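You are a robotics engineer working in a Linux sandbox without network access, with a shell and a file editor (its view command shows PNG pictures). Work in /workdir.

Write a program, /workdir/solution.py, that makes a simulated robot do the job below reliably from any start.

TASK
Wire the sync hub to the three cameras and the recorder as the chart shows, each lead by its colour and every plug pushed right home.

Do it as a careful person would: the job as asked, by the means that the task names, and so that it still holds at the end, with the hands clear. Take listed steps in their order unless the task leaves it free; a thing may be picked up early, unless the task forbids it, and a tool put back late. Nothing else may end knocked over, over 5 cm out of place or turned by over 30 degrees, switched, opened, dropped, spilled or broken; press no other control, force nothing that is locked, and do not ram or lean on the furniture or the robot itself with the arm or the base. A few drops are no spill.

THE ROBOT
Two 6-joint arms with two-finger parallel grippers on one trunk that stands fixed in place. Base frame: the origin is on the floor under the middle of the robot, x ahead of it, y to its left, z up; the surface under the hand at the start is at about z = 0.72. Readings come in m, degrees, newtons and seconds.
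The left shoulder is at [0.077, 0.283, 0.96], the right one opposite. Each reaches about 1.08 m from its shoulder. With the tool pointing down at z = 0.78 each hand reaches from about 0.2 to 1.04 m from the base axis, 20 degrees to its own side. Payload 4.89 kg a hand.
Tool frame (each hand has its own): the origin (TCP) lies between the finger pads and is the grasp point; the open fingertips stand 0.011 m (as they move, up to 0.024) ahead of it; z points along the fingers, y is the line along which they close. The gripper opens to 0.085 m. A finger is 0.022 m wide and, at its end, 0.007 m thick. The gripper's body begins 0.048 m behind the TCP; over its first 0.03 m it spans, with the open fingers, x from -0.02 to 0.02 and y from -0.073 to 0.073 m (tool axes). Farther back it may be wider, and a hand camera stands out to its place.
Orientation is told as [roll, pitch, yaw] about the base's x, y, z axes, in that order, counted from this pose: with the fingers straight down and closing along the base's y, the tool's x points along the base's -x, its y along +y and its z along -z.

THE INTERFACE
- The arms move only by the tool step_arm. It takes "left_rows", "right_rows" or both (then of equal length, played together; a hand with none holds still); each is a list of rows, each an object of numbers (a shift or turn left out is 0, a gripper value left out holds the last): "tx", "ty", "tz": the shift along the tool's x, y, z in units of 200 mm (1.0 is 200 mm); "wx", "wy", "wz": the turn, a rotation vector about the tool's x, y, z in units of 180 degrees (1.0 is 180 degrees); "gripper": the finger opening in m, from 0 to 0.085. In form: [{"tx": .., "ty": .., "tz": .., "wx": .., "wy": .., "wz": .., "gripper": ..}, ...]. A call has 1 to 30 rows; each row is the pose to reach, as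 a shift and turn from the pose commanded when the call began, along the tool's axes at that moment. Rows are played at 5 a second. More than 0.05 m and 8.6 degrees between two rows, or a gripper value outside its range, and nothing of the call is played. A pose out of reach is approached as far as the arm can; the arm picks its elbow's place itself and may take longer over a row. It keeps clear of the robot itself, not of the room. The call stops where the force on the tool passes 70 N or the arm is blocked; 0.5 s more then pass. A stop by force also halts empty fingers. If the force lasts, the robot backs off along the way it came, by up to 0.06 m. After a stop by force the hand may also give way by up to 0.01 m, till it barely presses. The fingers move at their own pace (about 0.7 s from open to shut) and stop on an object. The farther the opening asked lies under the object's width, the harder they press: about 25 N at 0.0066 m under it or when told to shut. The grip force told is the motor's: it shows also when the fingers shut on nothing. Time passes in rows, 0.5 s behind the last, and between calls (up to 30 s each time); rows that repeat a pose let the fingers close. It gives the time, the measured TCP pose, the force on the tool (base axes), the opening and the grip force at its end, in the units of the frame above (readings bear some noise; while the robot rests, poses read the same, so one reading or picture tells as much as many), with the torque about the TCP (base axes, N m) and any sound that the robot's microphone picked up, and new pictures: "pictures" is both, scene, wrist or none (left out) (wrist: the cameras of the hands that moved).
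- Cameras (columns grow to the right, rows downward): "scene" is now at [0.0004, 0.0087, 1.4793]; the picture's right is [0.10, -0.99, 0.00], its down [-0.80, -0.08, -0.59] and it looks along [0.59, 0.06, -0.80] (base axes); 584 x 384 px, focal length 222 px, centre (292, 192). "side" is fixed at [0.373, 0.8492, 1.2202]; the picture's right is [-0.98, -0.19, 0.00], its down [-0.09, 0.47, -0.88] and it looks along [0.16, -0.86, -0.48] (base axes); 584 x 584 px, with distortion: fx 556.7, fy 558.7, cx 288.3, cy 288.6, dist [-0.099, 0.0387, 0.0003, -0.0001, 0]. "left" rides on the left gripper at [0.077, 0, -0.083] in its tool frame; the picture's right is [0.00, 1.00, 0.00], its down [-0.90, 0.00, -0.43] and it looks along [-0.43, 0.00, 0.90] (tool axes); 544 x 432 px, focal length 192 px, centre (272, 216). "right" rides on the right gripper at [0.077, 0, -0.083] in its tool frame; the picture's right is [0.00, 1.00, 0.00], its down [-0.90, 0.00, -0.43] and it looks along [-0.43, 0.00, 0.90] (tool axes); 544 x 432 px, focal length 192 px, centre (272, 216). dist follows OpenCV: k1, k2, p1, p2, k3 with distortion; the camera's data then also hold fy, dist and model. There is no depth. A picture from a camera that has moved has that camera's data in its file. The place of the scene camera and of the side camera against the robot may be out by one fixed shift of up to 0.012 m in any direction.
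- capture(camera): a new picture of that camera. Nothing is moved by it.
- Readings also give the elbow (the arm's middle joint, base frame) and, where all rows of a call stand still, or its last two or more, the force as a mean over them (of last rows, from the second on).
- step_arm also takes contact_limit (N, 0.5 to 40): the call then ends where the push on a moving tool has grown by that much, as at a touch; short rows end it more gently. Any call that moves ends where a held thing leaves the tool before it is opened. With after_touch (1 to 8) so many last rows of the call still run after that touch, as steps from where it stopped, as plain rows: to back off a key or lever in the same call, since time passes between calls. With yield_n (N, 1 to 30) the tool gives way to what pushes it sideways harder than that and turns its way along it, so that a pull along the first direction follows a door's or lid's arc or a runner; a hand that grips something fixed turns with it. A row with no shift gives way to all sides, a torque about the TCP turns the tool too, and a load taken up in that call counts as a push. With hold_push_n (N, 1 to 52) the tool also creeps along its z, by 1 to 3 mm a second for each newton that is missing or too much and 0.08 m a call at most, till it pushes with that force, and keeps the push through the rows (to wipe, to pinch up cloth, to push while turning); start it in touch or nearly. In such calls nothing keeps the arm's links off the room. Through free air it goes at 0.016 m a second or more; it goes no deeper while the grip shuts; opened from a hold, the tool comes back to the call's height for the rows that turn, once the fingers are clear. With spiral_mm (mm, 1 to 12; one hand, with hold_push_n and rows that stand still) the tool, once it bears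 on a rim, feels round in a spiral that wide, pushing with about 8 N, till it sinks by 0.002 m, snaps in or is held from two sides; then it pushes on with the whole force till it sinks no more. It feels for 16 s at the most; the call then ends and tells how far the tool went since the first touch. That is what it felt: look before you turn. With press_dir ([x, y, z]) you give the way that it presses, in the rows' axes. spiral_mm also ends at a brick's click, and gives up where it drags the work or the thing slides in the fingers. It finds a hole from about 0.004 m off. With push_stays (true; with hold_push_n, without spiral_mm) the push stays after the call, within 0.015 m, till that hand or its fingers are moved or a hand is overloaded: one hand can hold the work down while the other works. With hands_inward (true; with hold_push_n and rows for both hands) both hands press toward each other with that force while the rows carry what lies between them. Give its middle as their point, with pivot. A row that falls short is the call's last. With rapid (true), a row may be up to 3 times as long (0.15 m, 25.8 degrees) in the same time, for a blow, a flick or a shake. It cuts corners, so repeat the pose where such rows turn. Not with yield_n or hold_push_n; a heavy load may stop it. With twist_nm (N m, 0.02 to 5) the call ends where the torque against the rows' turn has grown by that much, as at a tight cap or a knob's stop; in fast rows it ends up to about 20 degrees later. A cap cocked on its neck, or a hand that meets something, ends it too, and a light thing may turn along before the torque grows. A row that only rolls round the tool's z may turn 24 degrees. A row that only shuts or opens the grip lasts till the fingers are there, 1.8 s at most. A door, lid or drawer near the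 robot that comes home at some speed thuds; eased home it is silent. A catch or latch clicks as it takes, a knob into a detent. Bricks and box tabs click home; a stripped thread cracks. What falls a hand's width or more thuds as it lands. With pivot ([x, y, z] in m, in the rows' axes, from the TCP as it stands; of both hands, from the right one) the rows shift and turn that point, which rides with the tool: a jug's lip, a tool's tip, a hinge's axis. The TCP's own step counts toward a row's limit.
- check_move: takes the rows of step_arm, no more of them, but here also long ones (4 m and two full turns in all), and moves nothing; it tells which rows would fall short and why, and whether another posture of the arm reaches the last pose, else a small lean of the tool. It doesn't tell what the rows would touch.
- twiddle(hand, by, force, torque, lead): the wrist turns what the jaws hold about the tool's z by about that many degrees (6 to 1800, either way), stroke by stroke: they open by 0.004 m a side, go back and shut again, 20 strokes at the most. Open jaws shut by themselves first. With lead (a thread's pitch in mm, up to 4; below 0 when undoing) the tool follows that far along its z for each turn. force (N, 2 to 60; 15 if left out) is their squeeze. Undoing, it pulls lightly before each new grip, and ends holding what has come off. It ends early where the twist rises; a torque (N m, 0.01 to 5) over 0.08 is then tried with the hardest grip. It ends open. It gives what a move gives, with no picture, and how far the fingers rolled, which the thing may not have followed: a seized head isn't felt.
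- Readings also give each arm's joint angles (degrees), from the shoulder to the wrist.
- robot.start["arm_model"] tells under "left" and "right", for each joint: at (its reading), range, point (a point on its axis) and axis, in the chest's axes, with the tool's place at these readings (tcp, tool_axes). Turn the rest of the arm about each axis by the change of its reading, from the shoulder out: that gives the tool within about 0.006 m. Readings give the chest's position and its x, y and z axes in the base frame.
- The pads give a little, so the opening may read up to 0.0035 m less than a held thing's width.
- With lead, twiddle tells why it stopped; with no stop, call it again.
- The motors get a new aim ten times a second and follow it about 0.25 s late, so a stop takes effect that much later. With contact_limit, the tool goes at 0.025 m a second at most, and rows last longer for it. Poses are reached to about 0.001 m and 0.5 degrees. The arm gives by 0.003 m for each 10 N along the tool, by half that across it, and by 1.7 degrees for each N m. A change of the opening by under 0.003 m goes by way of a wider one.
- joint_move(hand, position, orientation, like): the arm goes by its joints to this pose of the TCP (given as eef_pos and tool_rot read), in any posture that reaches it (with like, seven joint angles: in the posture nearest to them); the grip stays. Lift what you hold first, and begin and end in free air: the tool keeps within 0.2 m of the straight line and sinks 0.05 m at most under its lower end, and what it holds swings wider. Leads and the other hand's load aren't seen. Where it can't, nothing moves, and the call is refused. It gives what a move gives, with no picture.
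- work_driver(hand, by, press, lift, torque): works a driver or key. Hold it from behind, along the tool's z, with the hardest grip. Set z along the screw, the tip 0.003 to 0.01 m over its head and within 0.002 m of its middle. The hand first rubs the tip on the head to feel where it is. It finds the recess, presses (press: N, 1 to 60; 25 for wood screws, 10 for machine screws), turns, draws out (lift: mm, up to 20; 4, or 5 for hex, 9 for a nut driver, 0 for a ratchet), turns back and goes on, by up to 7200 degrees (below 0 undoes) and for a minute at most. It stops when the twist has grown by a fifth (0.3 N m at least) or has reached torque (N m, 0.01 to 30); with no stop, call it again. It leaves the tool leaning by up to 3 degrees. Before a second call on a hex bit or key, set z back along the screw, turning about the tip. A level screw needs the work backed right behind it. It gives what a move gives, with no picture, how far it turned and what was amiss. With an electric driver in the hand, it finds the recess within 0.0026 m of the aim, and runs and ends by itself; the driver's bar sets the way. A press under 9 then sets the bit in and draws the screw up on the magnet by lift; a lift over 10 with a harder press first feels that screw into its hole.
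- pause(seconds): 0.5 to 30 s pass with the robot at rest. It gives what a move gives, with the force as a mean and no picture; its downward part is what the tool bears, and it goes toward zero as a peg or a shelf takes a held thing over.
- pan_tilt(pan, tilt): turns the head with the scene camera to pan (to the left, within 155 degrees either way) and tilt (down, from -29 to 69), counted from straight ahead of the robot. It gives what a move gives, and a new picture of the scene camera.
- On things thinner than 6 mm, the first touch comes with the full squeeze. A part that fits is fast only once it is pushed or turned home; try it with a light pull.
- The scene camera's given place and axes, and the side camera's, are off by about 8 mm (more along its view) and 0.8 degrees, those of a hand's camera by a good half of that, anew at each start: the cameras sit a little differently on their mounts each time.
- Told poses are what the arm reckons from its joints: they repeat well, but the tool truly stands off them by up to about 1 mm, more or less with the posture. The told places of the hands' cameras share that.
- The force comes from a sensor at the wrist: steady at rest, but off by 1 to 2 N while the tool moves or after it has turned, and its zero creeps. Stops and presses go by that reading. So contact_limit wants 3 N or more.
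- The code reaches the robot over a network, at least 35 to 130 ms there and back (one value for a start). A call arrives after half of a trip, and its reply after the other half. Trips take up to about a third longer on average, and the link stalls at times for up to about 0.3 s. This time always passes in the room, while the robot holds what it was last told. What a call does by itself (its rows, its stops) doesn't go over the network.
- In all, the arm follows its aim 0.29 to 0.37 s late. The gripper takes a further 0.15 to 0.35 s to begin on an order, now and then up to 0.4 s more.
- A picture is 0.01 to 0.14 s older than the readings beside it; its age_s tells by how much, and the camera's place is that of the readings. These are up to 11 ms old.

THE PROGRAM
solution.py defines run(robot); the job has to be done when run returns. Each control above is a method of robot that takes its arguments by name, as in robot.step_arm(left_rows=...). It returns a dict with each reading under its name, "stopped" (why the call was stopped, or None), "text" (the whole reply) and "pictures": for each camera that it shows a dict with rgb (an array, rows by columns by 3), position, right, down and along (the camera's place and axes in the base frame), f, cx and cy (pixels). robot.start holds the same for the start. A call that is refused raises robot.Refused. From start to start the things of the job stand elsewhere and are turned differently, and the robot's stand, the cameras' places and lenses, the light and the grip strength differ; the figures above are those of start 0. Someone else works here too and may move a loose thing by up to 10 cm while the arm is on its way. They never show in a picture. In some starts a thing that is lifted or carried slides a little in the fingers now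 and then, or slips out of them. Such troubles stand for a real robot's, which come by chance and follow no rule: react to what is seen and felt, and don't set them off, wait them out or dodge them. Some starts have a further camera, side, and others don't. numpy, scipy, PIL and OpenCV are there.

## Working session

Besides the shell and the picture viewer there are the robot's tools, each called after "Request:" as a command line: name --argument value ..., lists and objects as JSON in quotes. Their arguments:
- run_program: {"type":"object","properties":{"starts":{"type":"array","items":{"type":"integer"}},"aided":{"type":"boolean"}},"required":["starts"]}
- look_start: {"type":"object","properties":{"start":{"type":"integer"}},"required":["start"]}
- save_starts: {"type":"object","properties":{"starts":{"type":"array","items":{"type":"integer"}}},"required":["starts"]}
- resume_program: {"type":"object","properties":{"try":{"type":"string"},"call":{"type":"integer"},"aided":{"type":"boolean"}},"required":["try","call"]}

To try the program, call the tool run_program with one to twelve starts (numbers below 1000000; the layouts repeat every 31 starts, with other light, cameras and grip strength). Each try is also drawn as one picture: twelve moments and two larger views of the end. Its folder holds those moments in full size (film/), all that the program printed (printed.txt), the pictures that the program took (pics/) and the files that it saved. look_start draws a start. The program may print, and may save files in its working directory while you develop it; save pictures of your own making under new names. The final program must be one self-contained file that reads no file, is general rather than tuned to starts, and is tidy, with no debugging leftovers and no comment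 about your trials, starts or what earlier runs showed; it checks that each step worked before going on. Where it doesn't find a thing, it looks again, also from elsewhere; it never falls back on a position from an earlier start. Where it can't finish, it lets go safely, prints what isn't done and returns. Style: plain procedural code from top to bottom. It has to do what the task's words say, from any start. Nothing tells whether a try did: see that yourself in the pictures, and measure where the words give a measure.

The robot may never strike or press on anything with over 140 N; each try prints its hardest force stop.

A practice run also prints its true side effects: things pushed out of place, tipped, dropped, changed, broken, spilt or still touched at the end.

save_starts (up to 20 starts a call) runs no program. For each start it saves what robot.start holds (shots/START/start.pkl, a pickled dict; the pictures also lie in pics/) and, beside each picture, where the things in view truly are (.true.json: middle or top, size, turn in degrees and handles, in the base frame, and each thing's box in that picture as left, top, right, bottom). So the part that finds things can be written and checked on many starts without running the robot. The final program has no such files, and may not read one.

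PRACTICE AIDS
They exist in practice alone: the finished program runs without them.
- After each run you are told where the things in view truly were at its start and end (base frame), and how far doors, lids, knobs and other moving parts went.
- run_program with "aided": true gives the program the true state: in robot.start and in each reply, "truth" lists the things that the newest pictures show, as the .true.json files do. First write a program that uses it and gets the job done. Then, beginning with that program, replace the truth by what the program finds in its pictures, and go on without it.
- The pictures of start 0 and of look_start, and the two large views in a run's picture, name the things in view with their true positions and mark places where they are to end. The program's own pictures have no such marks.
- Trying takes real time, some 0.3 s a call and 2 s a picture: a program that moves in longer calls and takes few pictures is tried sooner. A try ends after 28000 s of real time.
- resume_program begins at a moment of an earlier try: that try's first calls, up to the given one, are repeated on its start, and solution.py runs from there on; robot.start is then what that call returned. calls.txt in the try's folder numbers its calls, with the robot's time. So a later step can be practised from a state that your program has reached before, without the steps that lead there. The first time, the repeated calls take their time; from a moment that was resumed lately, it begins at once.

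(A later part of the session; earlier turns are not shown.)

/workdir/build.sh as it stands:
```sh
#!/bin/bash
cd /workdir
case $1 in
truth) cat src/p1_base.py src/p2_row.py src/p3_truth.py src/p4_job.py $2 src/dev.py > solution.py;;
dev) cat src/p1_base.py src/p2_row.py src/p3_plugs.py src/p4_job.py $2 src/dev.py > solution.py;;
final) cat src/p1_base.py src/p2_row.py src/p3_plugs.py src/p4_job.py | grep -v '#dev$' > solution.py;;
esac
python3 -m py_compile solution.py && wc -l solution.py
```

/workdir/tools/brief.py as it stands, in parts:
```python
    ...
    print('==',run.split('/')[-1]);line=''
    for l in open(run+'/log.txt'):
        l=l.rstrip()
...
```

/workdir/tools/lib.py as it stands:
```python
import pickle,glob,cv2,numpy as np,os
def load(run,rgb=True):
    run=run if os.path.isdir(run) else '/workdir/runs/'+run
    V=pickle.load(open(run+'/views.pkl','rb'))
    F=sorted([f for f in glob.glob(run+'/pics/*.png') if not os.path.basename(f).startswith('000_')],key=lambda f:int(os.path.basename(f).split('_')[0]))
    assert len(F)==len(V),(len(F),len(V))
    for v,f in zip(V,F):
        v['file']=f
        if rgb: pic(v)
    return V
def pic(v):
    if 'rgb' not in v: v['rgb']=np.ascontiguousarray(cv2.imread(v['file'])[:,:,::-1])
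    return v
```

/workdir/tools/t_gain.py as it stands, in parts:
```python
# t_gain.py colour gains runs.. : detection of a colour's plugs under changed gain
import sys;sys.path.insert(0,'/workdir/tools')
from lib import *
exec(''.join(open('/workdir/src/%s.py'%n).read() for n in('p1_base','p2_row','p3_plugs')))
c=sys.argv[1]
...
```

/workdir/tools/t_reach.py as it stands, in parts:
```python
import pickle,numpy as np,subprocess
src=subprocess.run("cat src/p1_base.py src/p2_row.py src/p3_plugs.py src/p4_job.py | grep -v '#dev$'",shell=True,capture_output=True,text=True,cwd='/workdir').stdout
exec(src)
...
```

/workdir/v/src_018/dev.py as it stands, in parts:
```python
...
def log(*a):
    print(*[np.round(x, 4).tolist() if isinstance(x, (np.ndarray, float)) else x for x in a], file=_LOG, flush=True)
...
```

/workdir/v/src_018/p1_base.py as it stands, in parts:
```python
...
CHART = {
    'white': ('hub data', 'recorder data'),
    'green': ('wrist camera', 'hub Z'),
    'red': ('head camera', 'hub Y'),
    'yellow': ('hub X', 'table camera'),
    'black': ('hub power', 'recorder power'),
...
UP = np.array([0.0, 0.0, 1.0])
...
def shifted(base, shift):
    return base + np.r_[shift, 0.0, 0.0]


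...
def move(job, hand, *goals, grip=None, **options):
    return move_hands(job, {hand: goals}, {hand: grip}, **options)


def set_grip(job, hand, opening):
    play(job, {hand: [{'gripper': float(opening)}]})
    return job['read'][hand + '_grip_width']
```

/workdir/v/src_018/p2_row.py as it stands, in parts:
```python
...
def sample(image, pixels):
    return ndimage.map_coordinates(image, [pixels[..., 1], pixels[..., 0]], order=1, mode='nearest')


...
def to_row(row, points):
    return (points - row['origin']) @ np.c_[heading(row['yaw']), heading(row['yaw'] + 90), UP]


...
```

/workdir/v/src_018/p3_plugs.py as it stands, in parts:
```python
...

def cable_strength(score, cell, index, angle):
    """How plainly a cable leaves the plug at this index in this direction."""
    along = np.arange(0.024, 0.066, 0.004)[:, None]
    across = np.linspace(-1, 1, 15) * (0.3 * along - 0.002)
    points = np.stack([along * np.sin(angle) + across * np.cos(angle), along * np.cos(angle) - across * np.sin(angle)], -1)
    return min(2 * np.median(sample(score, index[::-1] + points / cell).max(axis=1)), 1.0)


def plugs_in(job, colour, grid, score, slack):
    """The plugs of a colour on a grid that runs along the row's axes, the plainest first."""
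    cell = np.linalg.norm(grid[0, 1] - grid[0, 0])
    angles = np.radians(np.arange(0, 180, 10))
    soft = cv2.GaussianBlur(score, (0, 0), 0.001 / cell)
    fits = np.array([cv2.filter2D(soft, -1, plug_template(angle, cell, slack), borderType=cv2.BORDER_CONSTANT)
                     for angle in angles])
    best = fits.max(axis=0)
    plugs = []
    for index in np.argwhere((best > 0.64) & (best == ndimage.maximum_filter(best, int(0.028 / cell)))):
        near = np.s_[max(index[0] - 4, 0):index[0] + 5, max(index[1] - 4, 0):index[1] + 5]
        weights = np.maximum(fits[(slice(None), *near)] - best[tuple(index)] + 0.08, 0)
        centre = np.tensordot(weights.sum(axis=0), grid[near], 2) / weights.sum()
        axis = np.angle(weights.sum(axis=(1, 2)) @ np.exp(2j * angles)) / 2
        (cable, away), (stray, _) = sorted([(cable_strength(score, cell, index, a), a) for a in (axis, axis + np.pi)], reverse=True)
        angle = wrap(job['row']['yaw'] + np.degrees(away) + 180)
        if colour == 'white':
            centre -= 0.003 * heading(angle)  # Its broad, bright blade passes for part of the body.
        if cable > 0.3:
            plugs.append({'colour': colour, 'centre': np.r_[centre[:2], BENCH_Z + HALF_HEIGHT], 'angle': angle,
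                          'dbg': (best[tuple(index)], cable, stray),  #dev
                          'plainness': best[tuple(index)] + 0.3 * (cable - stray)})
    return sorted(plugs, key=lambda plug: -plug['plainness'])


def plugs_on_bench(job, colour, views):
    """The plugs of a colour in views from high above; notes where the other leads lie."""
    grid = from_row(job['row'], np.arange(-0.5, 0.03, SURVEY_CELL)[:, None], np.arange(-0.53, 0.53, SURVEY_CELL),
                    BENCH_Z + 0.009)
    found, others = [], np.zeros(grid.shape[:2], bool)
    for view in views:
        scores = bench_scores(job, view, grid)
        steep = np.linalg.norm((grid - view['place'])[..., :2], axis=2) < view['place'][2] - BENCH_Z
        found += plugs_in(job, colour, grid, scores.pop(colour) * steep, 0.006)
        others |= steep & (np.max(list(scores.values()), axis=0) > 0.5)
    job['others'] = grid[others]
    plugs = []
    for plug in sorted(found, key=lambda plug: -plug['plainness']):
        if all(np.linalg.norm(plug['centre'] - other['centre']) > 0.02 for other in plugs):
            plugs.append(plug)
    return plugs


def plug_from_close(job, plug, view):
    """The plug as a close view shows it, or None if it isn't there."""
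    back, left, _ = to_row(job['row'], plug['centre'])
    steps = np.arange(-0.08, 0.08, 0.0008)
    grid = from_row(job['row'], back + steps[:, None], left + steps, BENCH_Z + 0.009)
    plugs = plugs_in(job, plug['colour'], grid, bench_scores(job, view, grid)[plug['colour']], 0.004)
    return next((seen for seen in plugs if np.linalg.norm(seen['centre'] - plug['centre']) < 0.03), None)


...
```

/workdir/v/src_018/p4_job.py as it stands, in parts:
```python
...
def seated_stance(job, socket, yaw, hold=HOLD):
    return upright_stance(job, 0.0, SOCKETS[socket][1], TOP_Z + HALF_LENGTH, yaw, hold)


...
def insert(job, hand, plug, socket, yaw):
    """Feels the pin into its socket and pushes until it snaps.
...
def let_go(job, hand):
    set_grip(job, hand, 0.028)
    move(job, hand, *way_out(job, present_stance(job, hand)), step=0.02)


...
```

View /workdir/v/a.png

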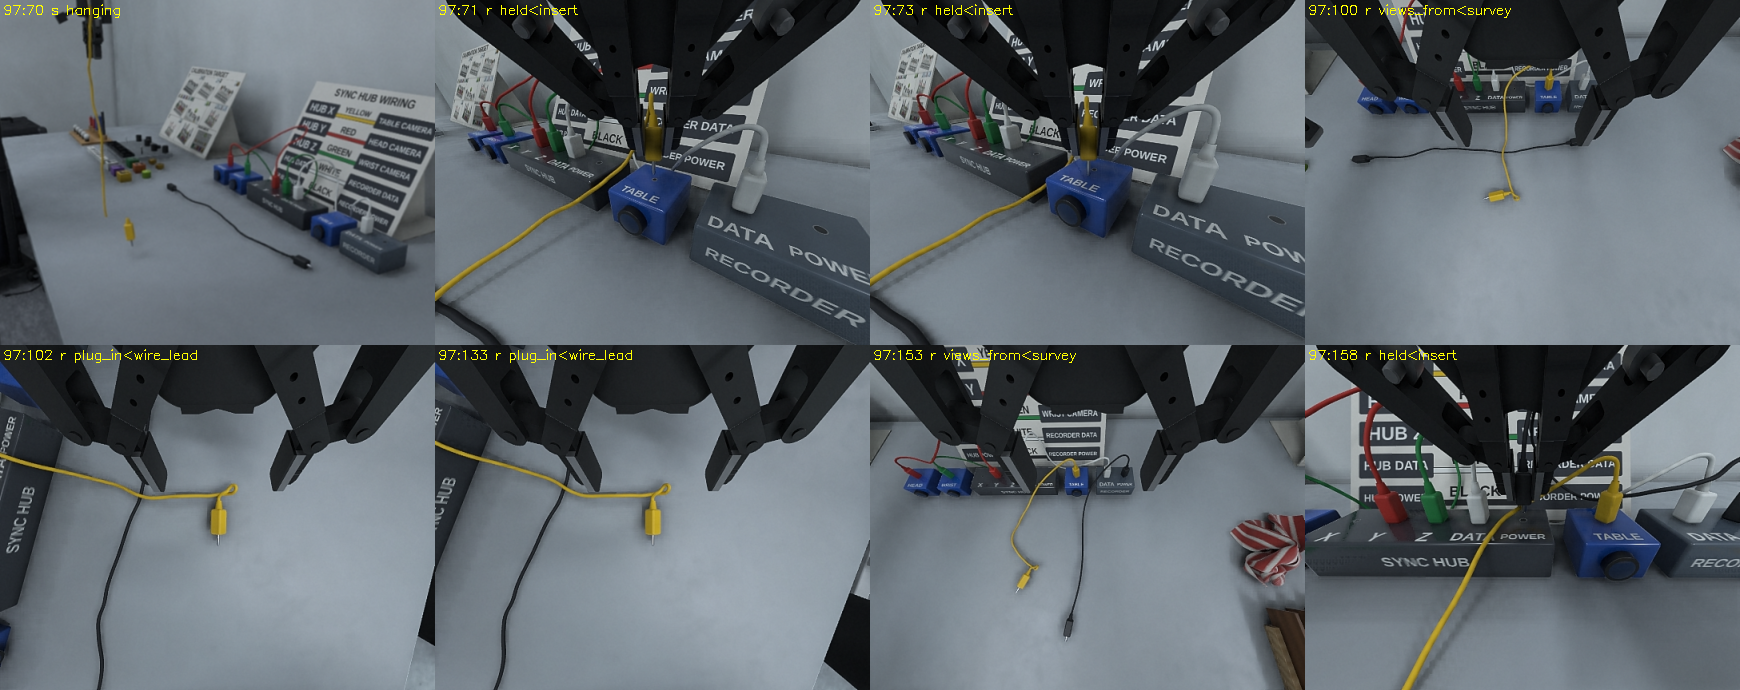

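```bash
cd /workdir && python3 - <<'EOF'
def rep(a,b):
    global s
    assert a in s,a
    s=s.replace(a,b,1)
p='src/p3_plugs.py'
s=open(p).read()
a=s.index('def cable_strength'); b=s.index('def plugs_in')
s=s[:a]+'''def cable_strength(score, cell, index, angle):
    """How plainly a cable, however it bends, leaves the plug at this index in this direction."""
    arcs = np.arange(0.004, 0.05, 0.004)[:, None] * np.exp(1j * np.radians(np.arange(-100, 101, 2)))
    points = (0.024 + arcs) * np.exp(1j * angle) / cell
    return np.minimum(2 * sample(score, index[::-1] + np.dstack([points.imag, points.real])).max(axis=1), 1).mean()


'''+s[b:]
open(p,'w').write(s)
p='src/p4_job.py'
s=open(p).read()
rep('''        set_grip(job, hand, 0.028)
        move(job, hand, seated_stance(job, socket, yaw), step=0.008)
''','''        seated = seated_stance(job, socket, yaw)
        set_grip(job, hand, 0.028)
        move(job, hand, shifted(seated, 0.02 * UP))
        move(job, hand, seated, step=0.006, contact_limit=8)
''')
open(p,'w').write(s)
EOF
cat > tools/t_det.py <<'EOF'
# detector statistics on survey views of aided runs (threshold lowered to see near misses)
import sys;sys.path.insert(0,'/workdir/tools')
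from lib import *
src=''.join(open('/workdir/src/%s.py'%n).read() for n in('p1_base','p2_row','p3_plugs'))
exec(src.replace('best > 0.64','best > 0.56').replace('if cable > 0.','if cable > -0.'))
R=[]
for run in sorted(glob.glob('/workdir/runs/'+sys.argv[1])):
    V=load(run,False); L=open(run+'/log.txt').read().splitlines(); seen=set()
    for k,l in enumerate(L):
        if l.split(' ')[0] in CHART:
            c=l.split(' ')[0]; i=int(L[k-1].split('view ')[1].split()[0])
            if c in seen and len(sys.argv)<3: continue
            seen.add(c); W=[pic(V[i-2]),pic(V[i-1])]
            job=dict(row=W[0]['row']); T=[t for v in W for t in v['truth'] if t['name']==c+' plug']
            for p in plugs_on_bench(job,c,W):
                R.append((run[14:],i,c,any(np.linalg.norm((t['centre']-p['centre'])[:2])<0.015 for t in T),p['dbg'],to_row(job['row'],p['centre'])[:2]))
            for v in W: del v['rgb']
for c in CHART:
    A=np.array([r[4] for r in R if r[2]==c and r[3]])
    print(c,len(A),'min',A.min(0).round(2),'max',A.max(0).round(2),'least cable-stray',(A[:,1]-A[:,2]).min().round(2))
for r in R:
    if not r[3] and r[4][1]>0.25: print('FALSE',*r[:3],np.round(r[4],2),r[5].round(2))
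print('other false',sum(not r[3] and r[4][1]<=0.25 for r in R))
EOF
(OMP_NUM_THREADS=1 timeout 570 python3 tools/t_det.py '01[56]_*' > /tmp/d1.txt &  OMP_NUM_THREADS=1 timeout 450 python3 tools/t_det.py '01[78]_*' > /tmp/d2.txt; timeout 100 python3 tools/t_det.py '018_start97' all > /tmp/d3.txt; wait); cat /tmp/d[123].txt
```

```text
white 48 min [0.89 0.39 0.  ] max [0.96 1.   0.09] least cable-stray 0.39
green 48 min [0.9  0.41 0.  ] max [0.95 1.   0.  ] least cable-stray 0.41
red 48 min [0.89 0.99 0.  ] max [0.93 1.   0.  ] least cable-stray 0.99
yellow 48 min [0.78 0.61 0.  ] max [0.95 1.   0.  ] least cable-stray 0.61
black 48 min [0.86 0.84 0.  ] max [0.96 1.   0.14] least cable-stray 0.84
FALSE 015_start57 47 green [0.76 0.48 0.29] [-0.19  0.52]
FALSE 015_start58 51 green [0.76 0.43 0.34] [-0.19  0.52]
FALSE 015_start58 87 yellow [0.63 0.43 0.24] [-0.13  0.46]
FALSE 015_start60 47 green [0.76 0.47 0.24] [-0.19  0.52]
FALSE 015_start61 11 white [0.58 0.5  0.1 ] [-0.25  0.52]
FALSE 015_start61 51 green [0.79 0.51 0.29] [-0.19  0.52]
FALSE 015_start64 11 white [0.61 0.7  0.38] [-0.25  0.52]
FALSE 015_start64 47 green [0.77 0.49 0.29] [-0.19  0.52]
FALSE 015_start64 87 yellow [0.68 0.27 0.  ] [-0.25  0.41]
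FALSE 015_start64 87 yellow [0.6  0.43 0.27] [-0.13  0.46]
FALSE 015_start66 47 green [0.74 0.58 0.43] [-0.19  0.52]
FALSE 015_start69 71 green [0.8  0.43 0.38] [-0.19  0.52]
FALSE 015_start69 111 yellow [0.66 0.35 0.  ] [-0.25  0.41]
FALSE 015_start69 111 yellow [0.61 0.44 0.23] [-0.13  0.46]
FALSE 015_start70 47 green [0.79 0.46 0.36] [-0.19  0.52]
FALSE 015_start70 83 yellow [0.67 0.37 0.  ] [-0.25  0.41]
FALSE 015_start70 83 yellow [0.65 0.38 0.33] [-0.13  0.46]
FALSE 015_start77 11 white [0.57 0.51 0.07] [-0.25  0.52]
FALSE 015_start77 47 green [0.71 0.28 0.03] [-0.19  0.52]
FALSE 015_start78 47 green [0.86 0.64 0.15] [-0.19  0.52]
FALSE 015_start78 83 yellow [0.69 0.31 0.  ] [-0.25  0.41]
FALSE 015_start78 83 yellow [0.62 0.43 0.26] [-0.13  0.46]
FALSE 015_start80 47 green [0.76 0.53 0.36] [-0.19  0.52]
FALSE 015_start86 47 green [0.78 0.62 0.19] [-0.19  0.52]
FALSE 016_start63 29 green [0.77 0.55 0.22] [-0.19  0.52]
FALSE 016_start63 65 yellow [0.67 0.32 0.  ] [-0.26  0.41]
FALSE 016_start65 29 green [0.68 0.48 0.17] [-0.19  0.52]
FALSE 016_start65 87 black [0.61 1.   0.  ] [-0.1  -0.13]
FALSE 016_start65 87 black [0.58 0.66 0.31] [-0.19  0.51]
FALSE 016_start65 87 black [0.56 0.57 0.22] [-0.26  0.4 ]
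FALSE 016_start67 29 green [0.73 0.32 0.3 ] [-0.19  0.52]
FALSE 016_start68 29 green [0.77 0.54 0.32] [-0.19  0.52]
FALSE 016_start69 53 green [0.78 0.51 0.27] [-0.19  0.52]
FALSE 016_start69 93 yellow [0.67 0.35 0.  ] [-0.25  0.41]
FALSE 016_start69 93 yellow [0.61 0.45 0.26] [-0.13  0.46]
FALSE 016_start69 93 yellow [0.57 0.27 0.17] [-0.13  0.52]
FALSE 016_start71 11 white [0.56 0.69 0.14] [-0.25  0.52]
FALSE 016_start71 29 green [0.79 0.49 0.32] [-0.19  0.52]
FALSE 016_start72 11 white [0.58 0.53 0.12] [-0.25  0.52]
FALSE 016_start72 29 green [0.74 0.36 0.19] [-0.19  0.52]
FALSE 016_start72 69 yellow [0.66 0.26 0.  ] [-0.26  0.41]
FALSE 016_start72 87 black [0.58 1.   0.  ] [-0.13 -0.15]
FALSE 016_start73 29 green [0.77 0.35 0.31] [-0.19  0.52]
FALSE 016_start74 11 white [0.57 0.73 0.13] [-0.25  0.52]
FALSE 016_start74 29 green [0.75 0.45 0.21] [-0.19  0.52]
FALSE 016_start74 65 yellow [0.68 0.28 0.  ] [-0.26  0.41]
FALSE 016_start75 11 white [0.57 0.8  0.04] [-0.25  0.52]
FALSE 016_start75 29 green [0.73 0.37 0.28] [-0.19  0.52]
FALSE 016_start75 65 yellow [0.67 0.29 0.  ] [-0.26  0.41]
FALSE 016_start75 65 yellow [0.65 0.44 0.25] [-0.13  0.46]
FALSE 016_start75 65 yellow [0.6  0.41 0.15] [-0.13  0.52]
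FALSE 016_start76 33 green [0.74 0.42 0.38] [-0.19  0.52]
FALSE 016_start76 69 yellow [0.66 0.3  0.  ] [-0.25  0.41]
FALSE 016_start76 69 yellow [0.58 0.45 0.25] [-0.13  0.46]
FALSE 016_start79 29 green [0.76 0.52 0.25] [-0.19  0.52]
other false 30
white 40 min [0.83 0.46 0.  ] max [0.96 1.   0.14] least cable-stray 0.46
green 40 min [0.78 0.51 0.  ] max [0.95 1.   0.06] least cable-stray 0.51
red 40 min [0.76 1.   0.  ] max [0.94 1.   0.17] least cable-stray 0.83
yellow 40 min [0.85 0.82 0.  ] max [0.94 1.   0.  ] least cable-stray 0.82
black 40 min [0.88 0.82 0.  ] max [0.97 1.   0.48] least cable-stray 0.52
FALSE 017_start65 29 green [0.69 0.44 0.3 ] [-0.19  0.52]
FALSE 017_start65 69 yellow [0.64 0.36 0.  ] [-0.25  0.41]
FALSE 017_start65 87 black [0.57 1.   0.  ] [-0.1  -0.13]
FALSE 017_start81 29 green [0.77 0.53 0.25] [-0.19  0.52]
FALSE 017_start82 29 green [0.75 0.53 0.26] [-0.19  0.52]
FALSE 017_start83 29 green [0.73 0.4  0.36] [-0.19  0.52]
FALSE 017_start84 29 green [0.74 0.43 0.39] [-0.19  0.52]
FALSE 017_start84 117 yellow [0.67 0.27 0.  ] [-0.26  0.41]
FALSE 017_start85 35 green [0.73 0.69 0.14] [-0.19  0.52]
FALSE 017_start85 71 yellow [0.6  0.44 0.24] [-0.13  0.46]
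FALSE 017_start87 29 green [0.74 0.59 0.17] [-0.19  0.52]
FALSE 017_start87 65 yellow [0.56 0.45 0.25] [-0.13  0.46]
FALSE 017_start88 29 green [0.77 0.47 0.31] [-0.19  0.52]
FALSE 018_start100 29 green [0.82 0.56 0.04] [-0.19  0.52]
FALSE 018_start100 69 yellow [0.67 0.29 0.  ] [-0.25  0.41]
FALSE 018_start100 69 yellow [0.65 0.4  0.26] [-0.13  0.46]
FALSE 018_start101 29 green [0.76 0.33 0.33] [-0.19  0.52]
FALSE 018_start101 65 yellow [0.68 0.34 0.  ] [-0.25  0.41]
FALSE 018_start101 65 yellow [0.6  0.45 0.24] [-0.13  0.46]
FALSE 018_start89 29 green [0.82 0.65 0.27] [-0.19  0.52]
FALSE 018_start89 65 yellow [0.68 0.32 0.  ] [-0.25  0.41]
FALSE 018_start89 65 yellow [0.61 0.44 0.23] [-0.13  0.46]
FALSE 018_start90 29 green [0.75 0.49 0.27] [-0.19  0.52]
FALSE 018_start90 69 yellow [0.67 0.34 0.04] [-0.25  0.4 ]
FALSE 018_start91 29 green [0.79 0.72 0.14] [-0.19  0.52]
FALSE 018_start91 65 yellow [0.68 0.34 0.  ] [-0.25  0.41]
FALSE 018_start91 65 yellow [0.56 0.43 0.24] [-0.13  0.46]
FALSE 018_start92 29 green [0.74 0.49 0.32] [-0.19  0.52]
FALSE 018_start92 65 yellow [0.67 0.27 0.  ] [-0.25  0.41]
FALSE 018_start92 83 black [0.58 1.   0.  ] [-0.23  0.17]
FALSE 018_start94 29 green [0.74 0.4  0.33] [-0.19  0.52]
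FALSE 018_start95 29 green [0.77 0.6  0.24] [-0.19  0.52]
FALSE 018_start95 69 yellow [0.66 0.37 0.  ] [-0.25  0.41]
FALSE 018_start95 69 yellow [0.58 0.39 0.26] [-0.13  0.46]
FALSE 018_start96 29 green [0.77 0.32 0.32] [-0.19  0.52]
FALSE 018_start97 29 green [0.77 0.49 0.31] [-0.19  0.52]
FALSE 018_start98 29 green [0.74 0.44 0.35] [-0.19  0.52]
FALSE 018_start99 29 green [0.76 0.56 0.24] [-0.19  0.52]
other false 25
white 3 min [0.8 1.  0. ] max [0.92 1.   0.  ] least cable-stray 1.0
green 3 min [0.91 0.83 0.  ] max [0.94 1.   0.  ] least cable-stray 0.83
red 3 min [0.9 1.  0. ] max [0.91 1.   0.  ] least cable-stray 1.0
yellow 13 min [0.9 1.  0. ] max [0.96 1.   0.  ] least cable-stray 1.0
black 5 min [0.87 1.   0.  ] max [0.97 1.   0.02] least cable-stray 0.98
FALSE 018_start97 29 green [0.77 0.49 0.31] [-0.19  0.52]
FALSE 018_start97 39 green [0.74 0.43 0.27] [-0.19  0.52]
other false 17
```

```bash
cd /workdir && python3 - <<'EOF'
def rep(a,b):
    global s
    assert a in s,a
    s=s.replace(a,b,1)
p='src/p3_plugs.py'
s=open(p).read()
a=s.index('def cable_strength'); b=s.index('def plugs_in')
s=s[:a]+'''def cable_strength(score, cell, index, angle, bend):
    """How plainly a cable, bent by up to so many degrees, leaves the plug at this index in this direction."""
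    arcs = np.arange(0.0, 0.042, 0.004)[:, None] * np.exp(1j * np.radians(np.arange(-bend, bend + 1, 2)))
    points = (0.024 + arcs) * np.exp(1j * angle) / cell
    strengths = sample(score, index[::-1] + np.dstack([points.imag, points.real])).max(axis=1)
    return min(2 * np.median(strengths), 1.0)


'''+s[b:]
rep("def plugs_in(job, colour, grid, score, slack):","def plugs_in(job, colour, grid, score, slack, bend):")
rep('''        (cable, away), (stray, _) = sorted([(cable_strength(score, cell, index, a), a) for a in (axis, axis + np.pi)], reverse=True)
''','''        (stray, _), (cable, away) = sorted((cable_strength(score, cell, index, way, bend), way)
                                           for way in (axis, axis + np.pi))
''')
rep("* steep, 0.006)","* steep, slack=0.006, bend=24)")
rep("[plug['colour']], 0.004)","[plug['colour']], slack=0.004, bend=100)")
open(p,'w').write(s)
EOF
sed -i "s/if not r\[3\] and r\[4\]\[1\]>0.25:/if not r[3] and r[4][1]>0.15 and r[4][0]>0.6:/" tools/t_det.py
cat > tools/t_close.py <<'EOF'
# close-view detections: compare bend 24 with bend 100
import sys;sys.path.insert(0,'/workdir/tools')
from lib import *
exec(''.join(open('/workdir/src/%s.py'%n).read() for n in('p1_base','p2_row','p3_plugs')))
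n=0
for run in sorted(sum([glob.glob('/workdir/runs/'+a) for a in sys.argv[1:]],[])):
    V=load(run,False)
    for l in open(run+'/log.txt'):
        if l.split(' ')[0] in CHART: c=l.split(' ')[0]
        if ' view ' in l and (l.split()[-1] in('plug_in<wire_lead','grasp<plug_in')):
            i=int(l.split()[2]);v=pic(V[i]);job=dict(row=v['row'])
            t=min([t for t in v['truth'] if t['name']==c+' plug' and t['centre'][2]<0.745],key=lambda t:np.linalg.norm(t['centre']-v['place']))
            p=plug_from_close(job,dict(colour=c,centre=np.array(t['centre'])),v);n+=1;del v['rgb']
            if not p or p['dbg'][0]<0.72 or p['dbg'][1]-p['dbg'][2]<0.6: print(run[14:],i,c,p and np.round(p['dbg'],2))
print(n,'views')
EOF
(OMP_NUM_THREADS=1 timeout 570 python3 tools/t_det.py '01[678]_*' > /tmp/d1.txt &  OMP_NUM_THREADS=1 timeout 570 python3 tools/t_close.py '01[678]_*' > /tmp/d2.txt; wait); cat /tmp/d[12].txt | head -50
```

```text
white 64 min [0.83 0.   0.  ] max [0.96 1.   0.  ] least cable-stray 0.0
green 64 min [0.78 0.43 0.  ] max [0.95 1.   0.  ] least cable-stray 0.43
red 64 min [0.76 1.   0.  ] max [0.94 1.   0.  ] least cable-stray 1.0
yellow 64 min [0.78 0.8  0.  ] max [0.95 1.   0.  ] least cable-stray 0.8
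black 64 min [0.88 0.89 0.  ] max [0.97 1.   0.  ] least cable-stray 0.89
FALSE 016_start65 87 black [0.61 1.   0.  ] [-0.1  -0.13]
other false 104
688 views
```

```bash
cd /workdir && ./build.sh dev
```

```text
947 solution.py
```

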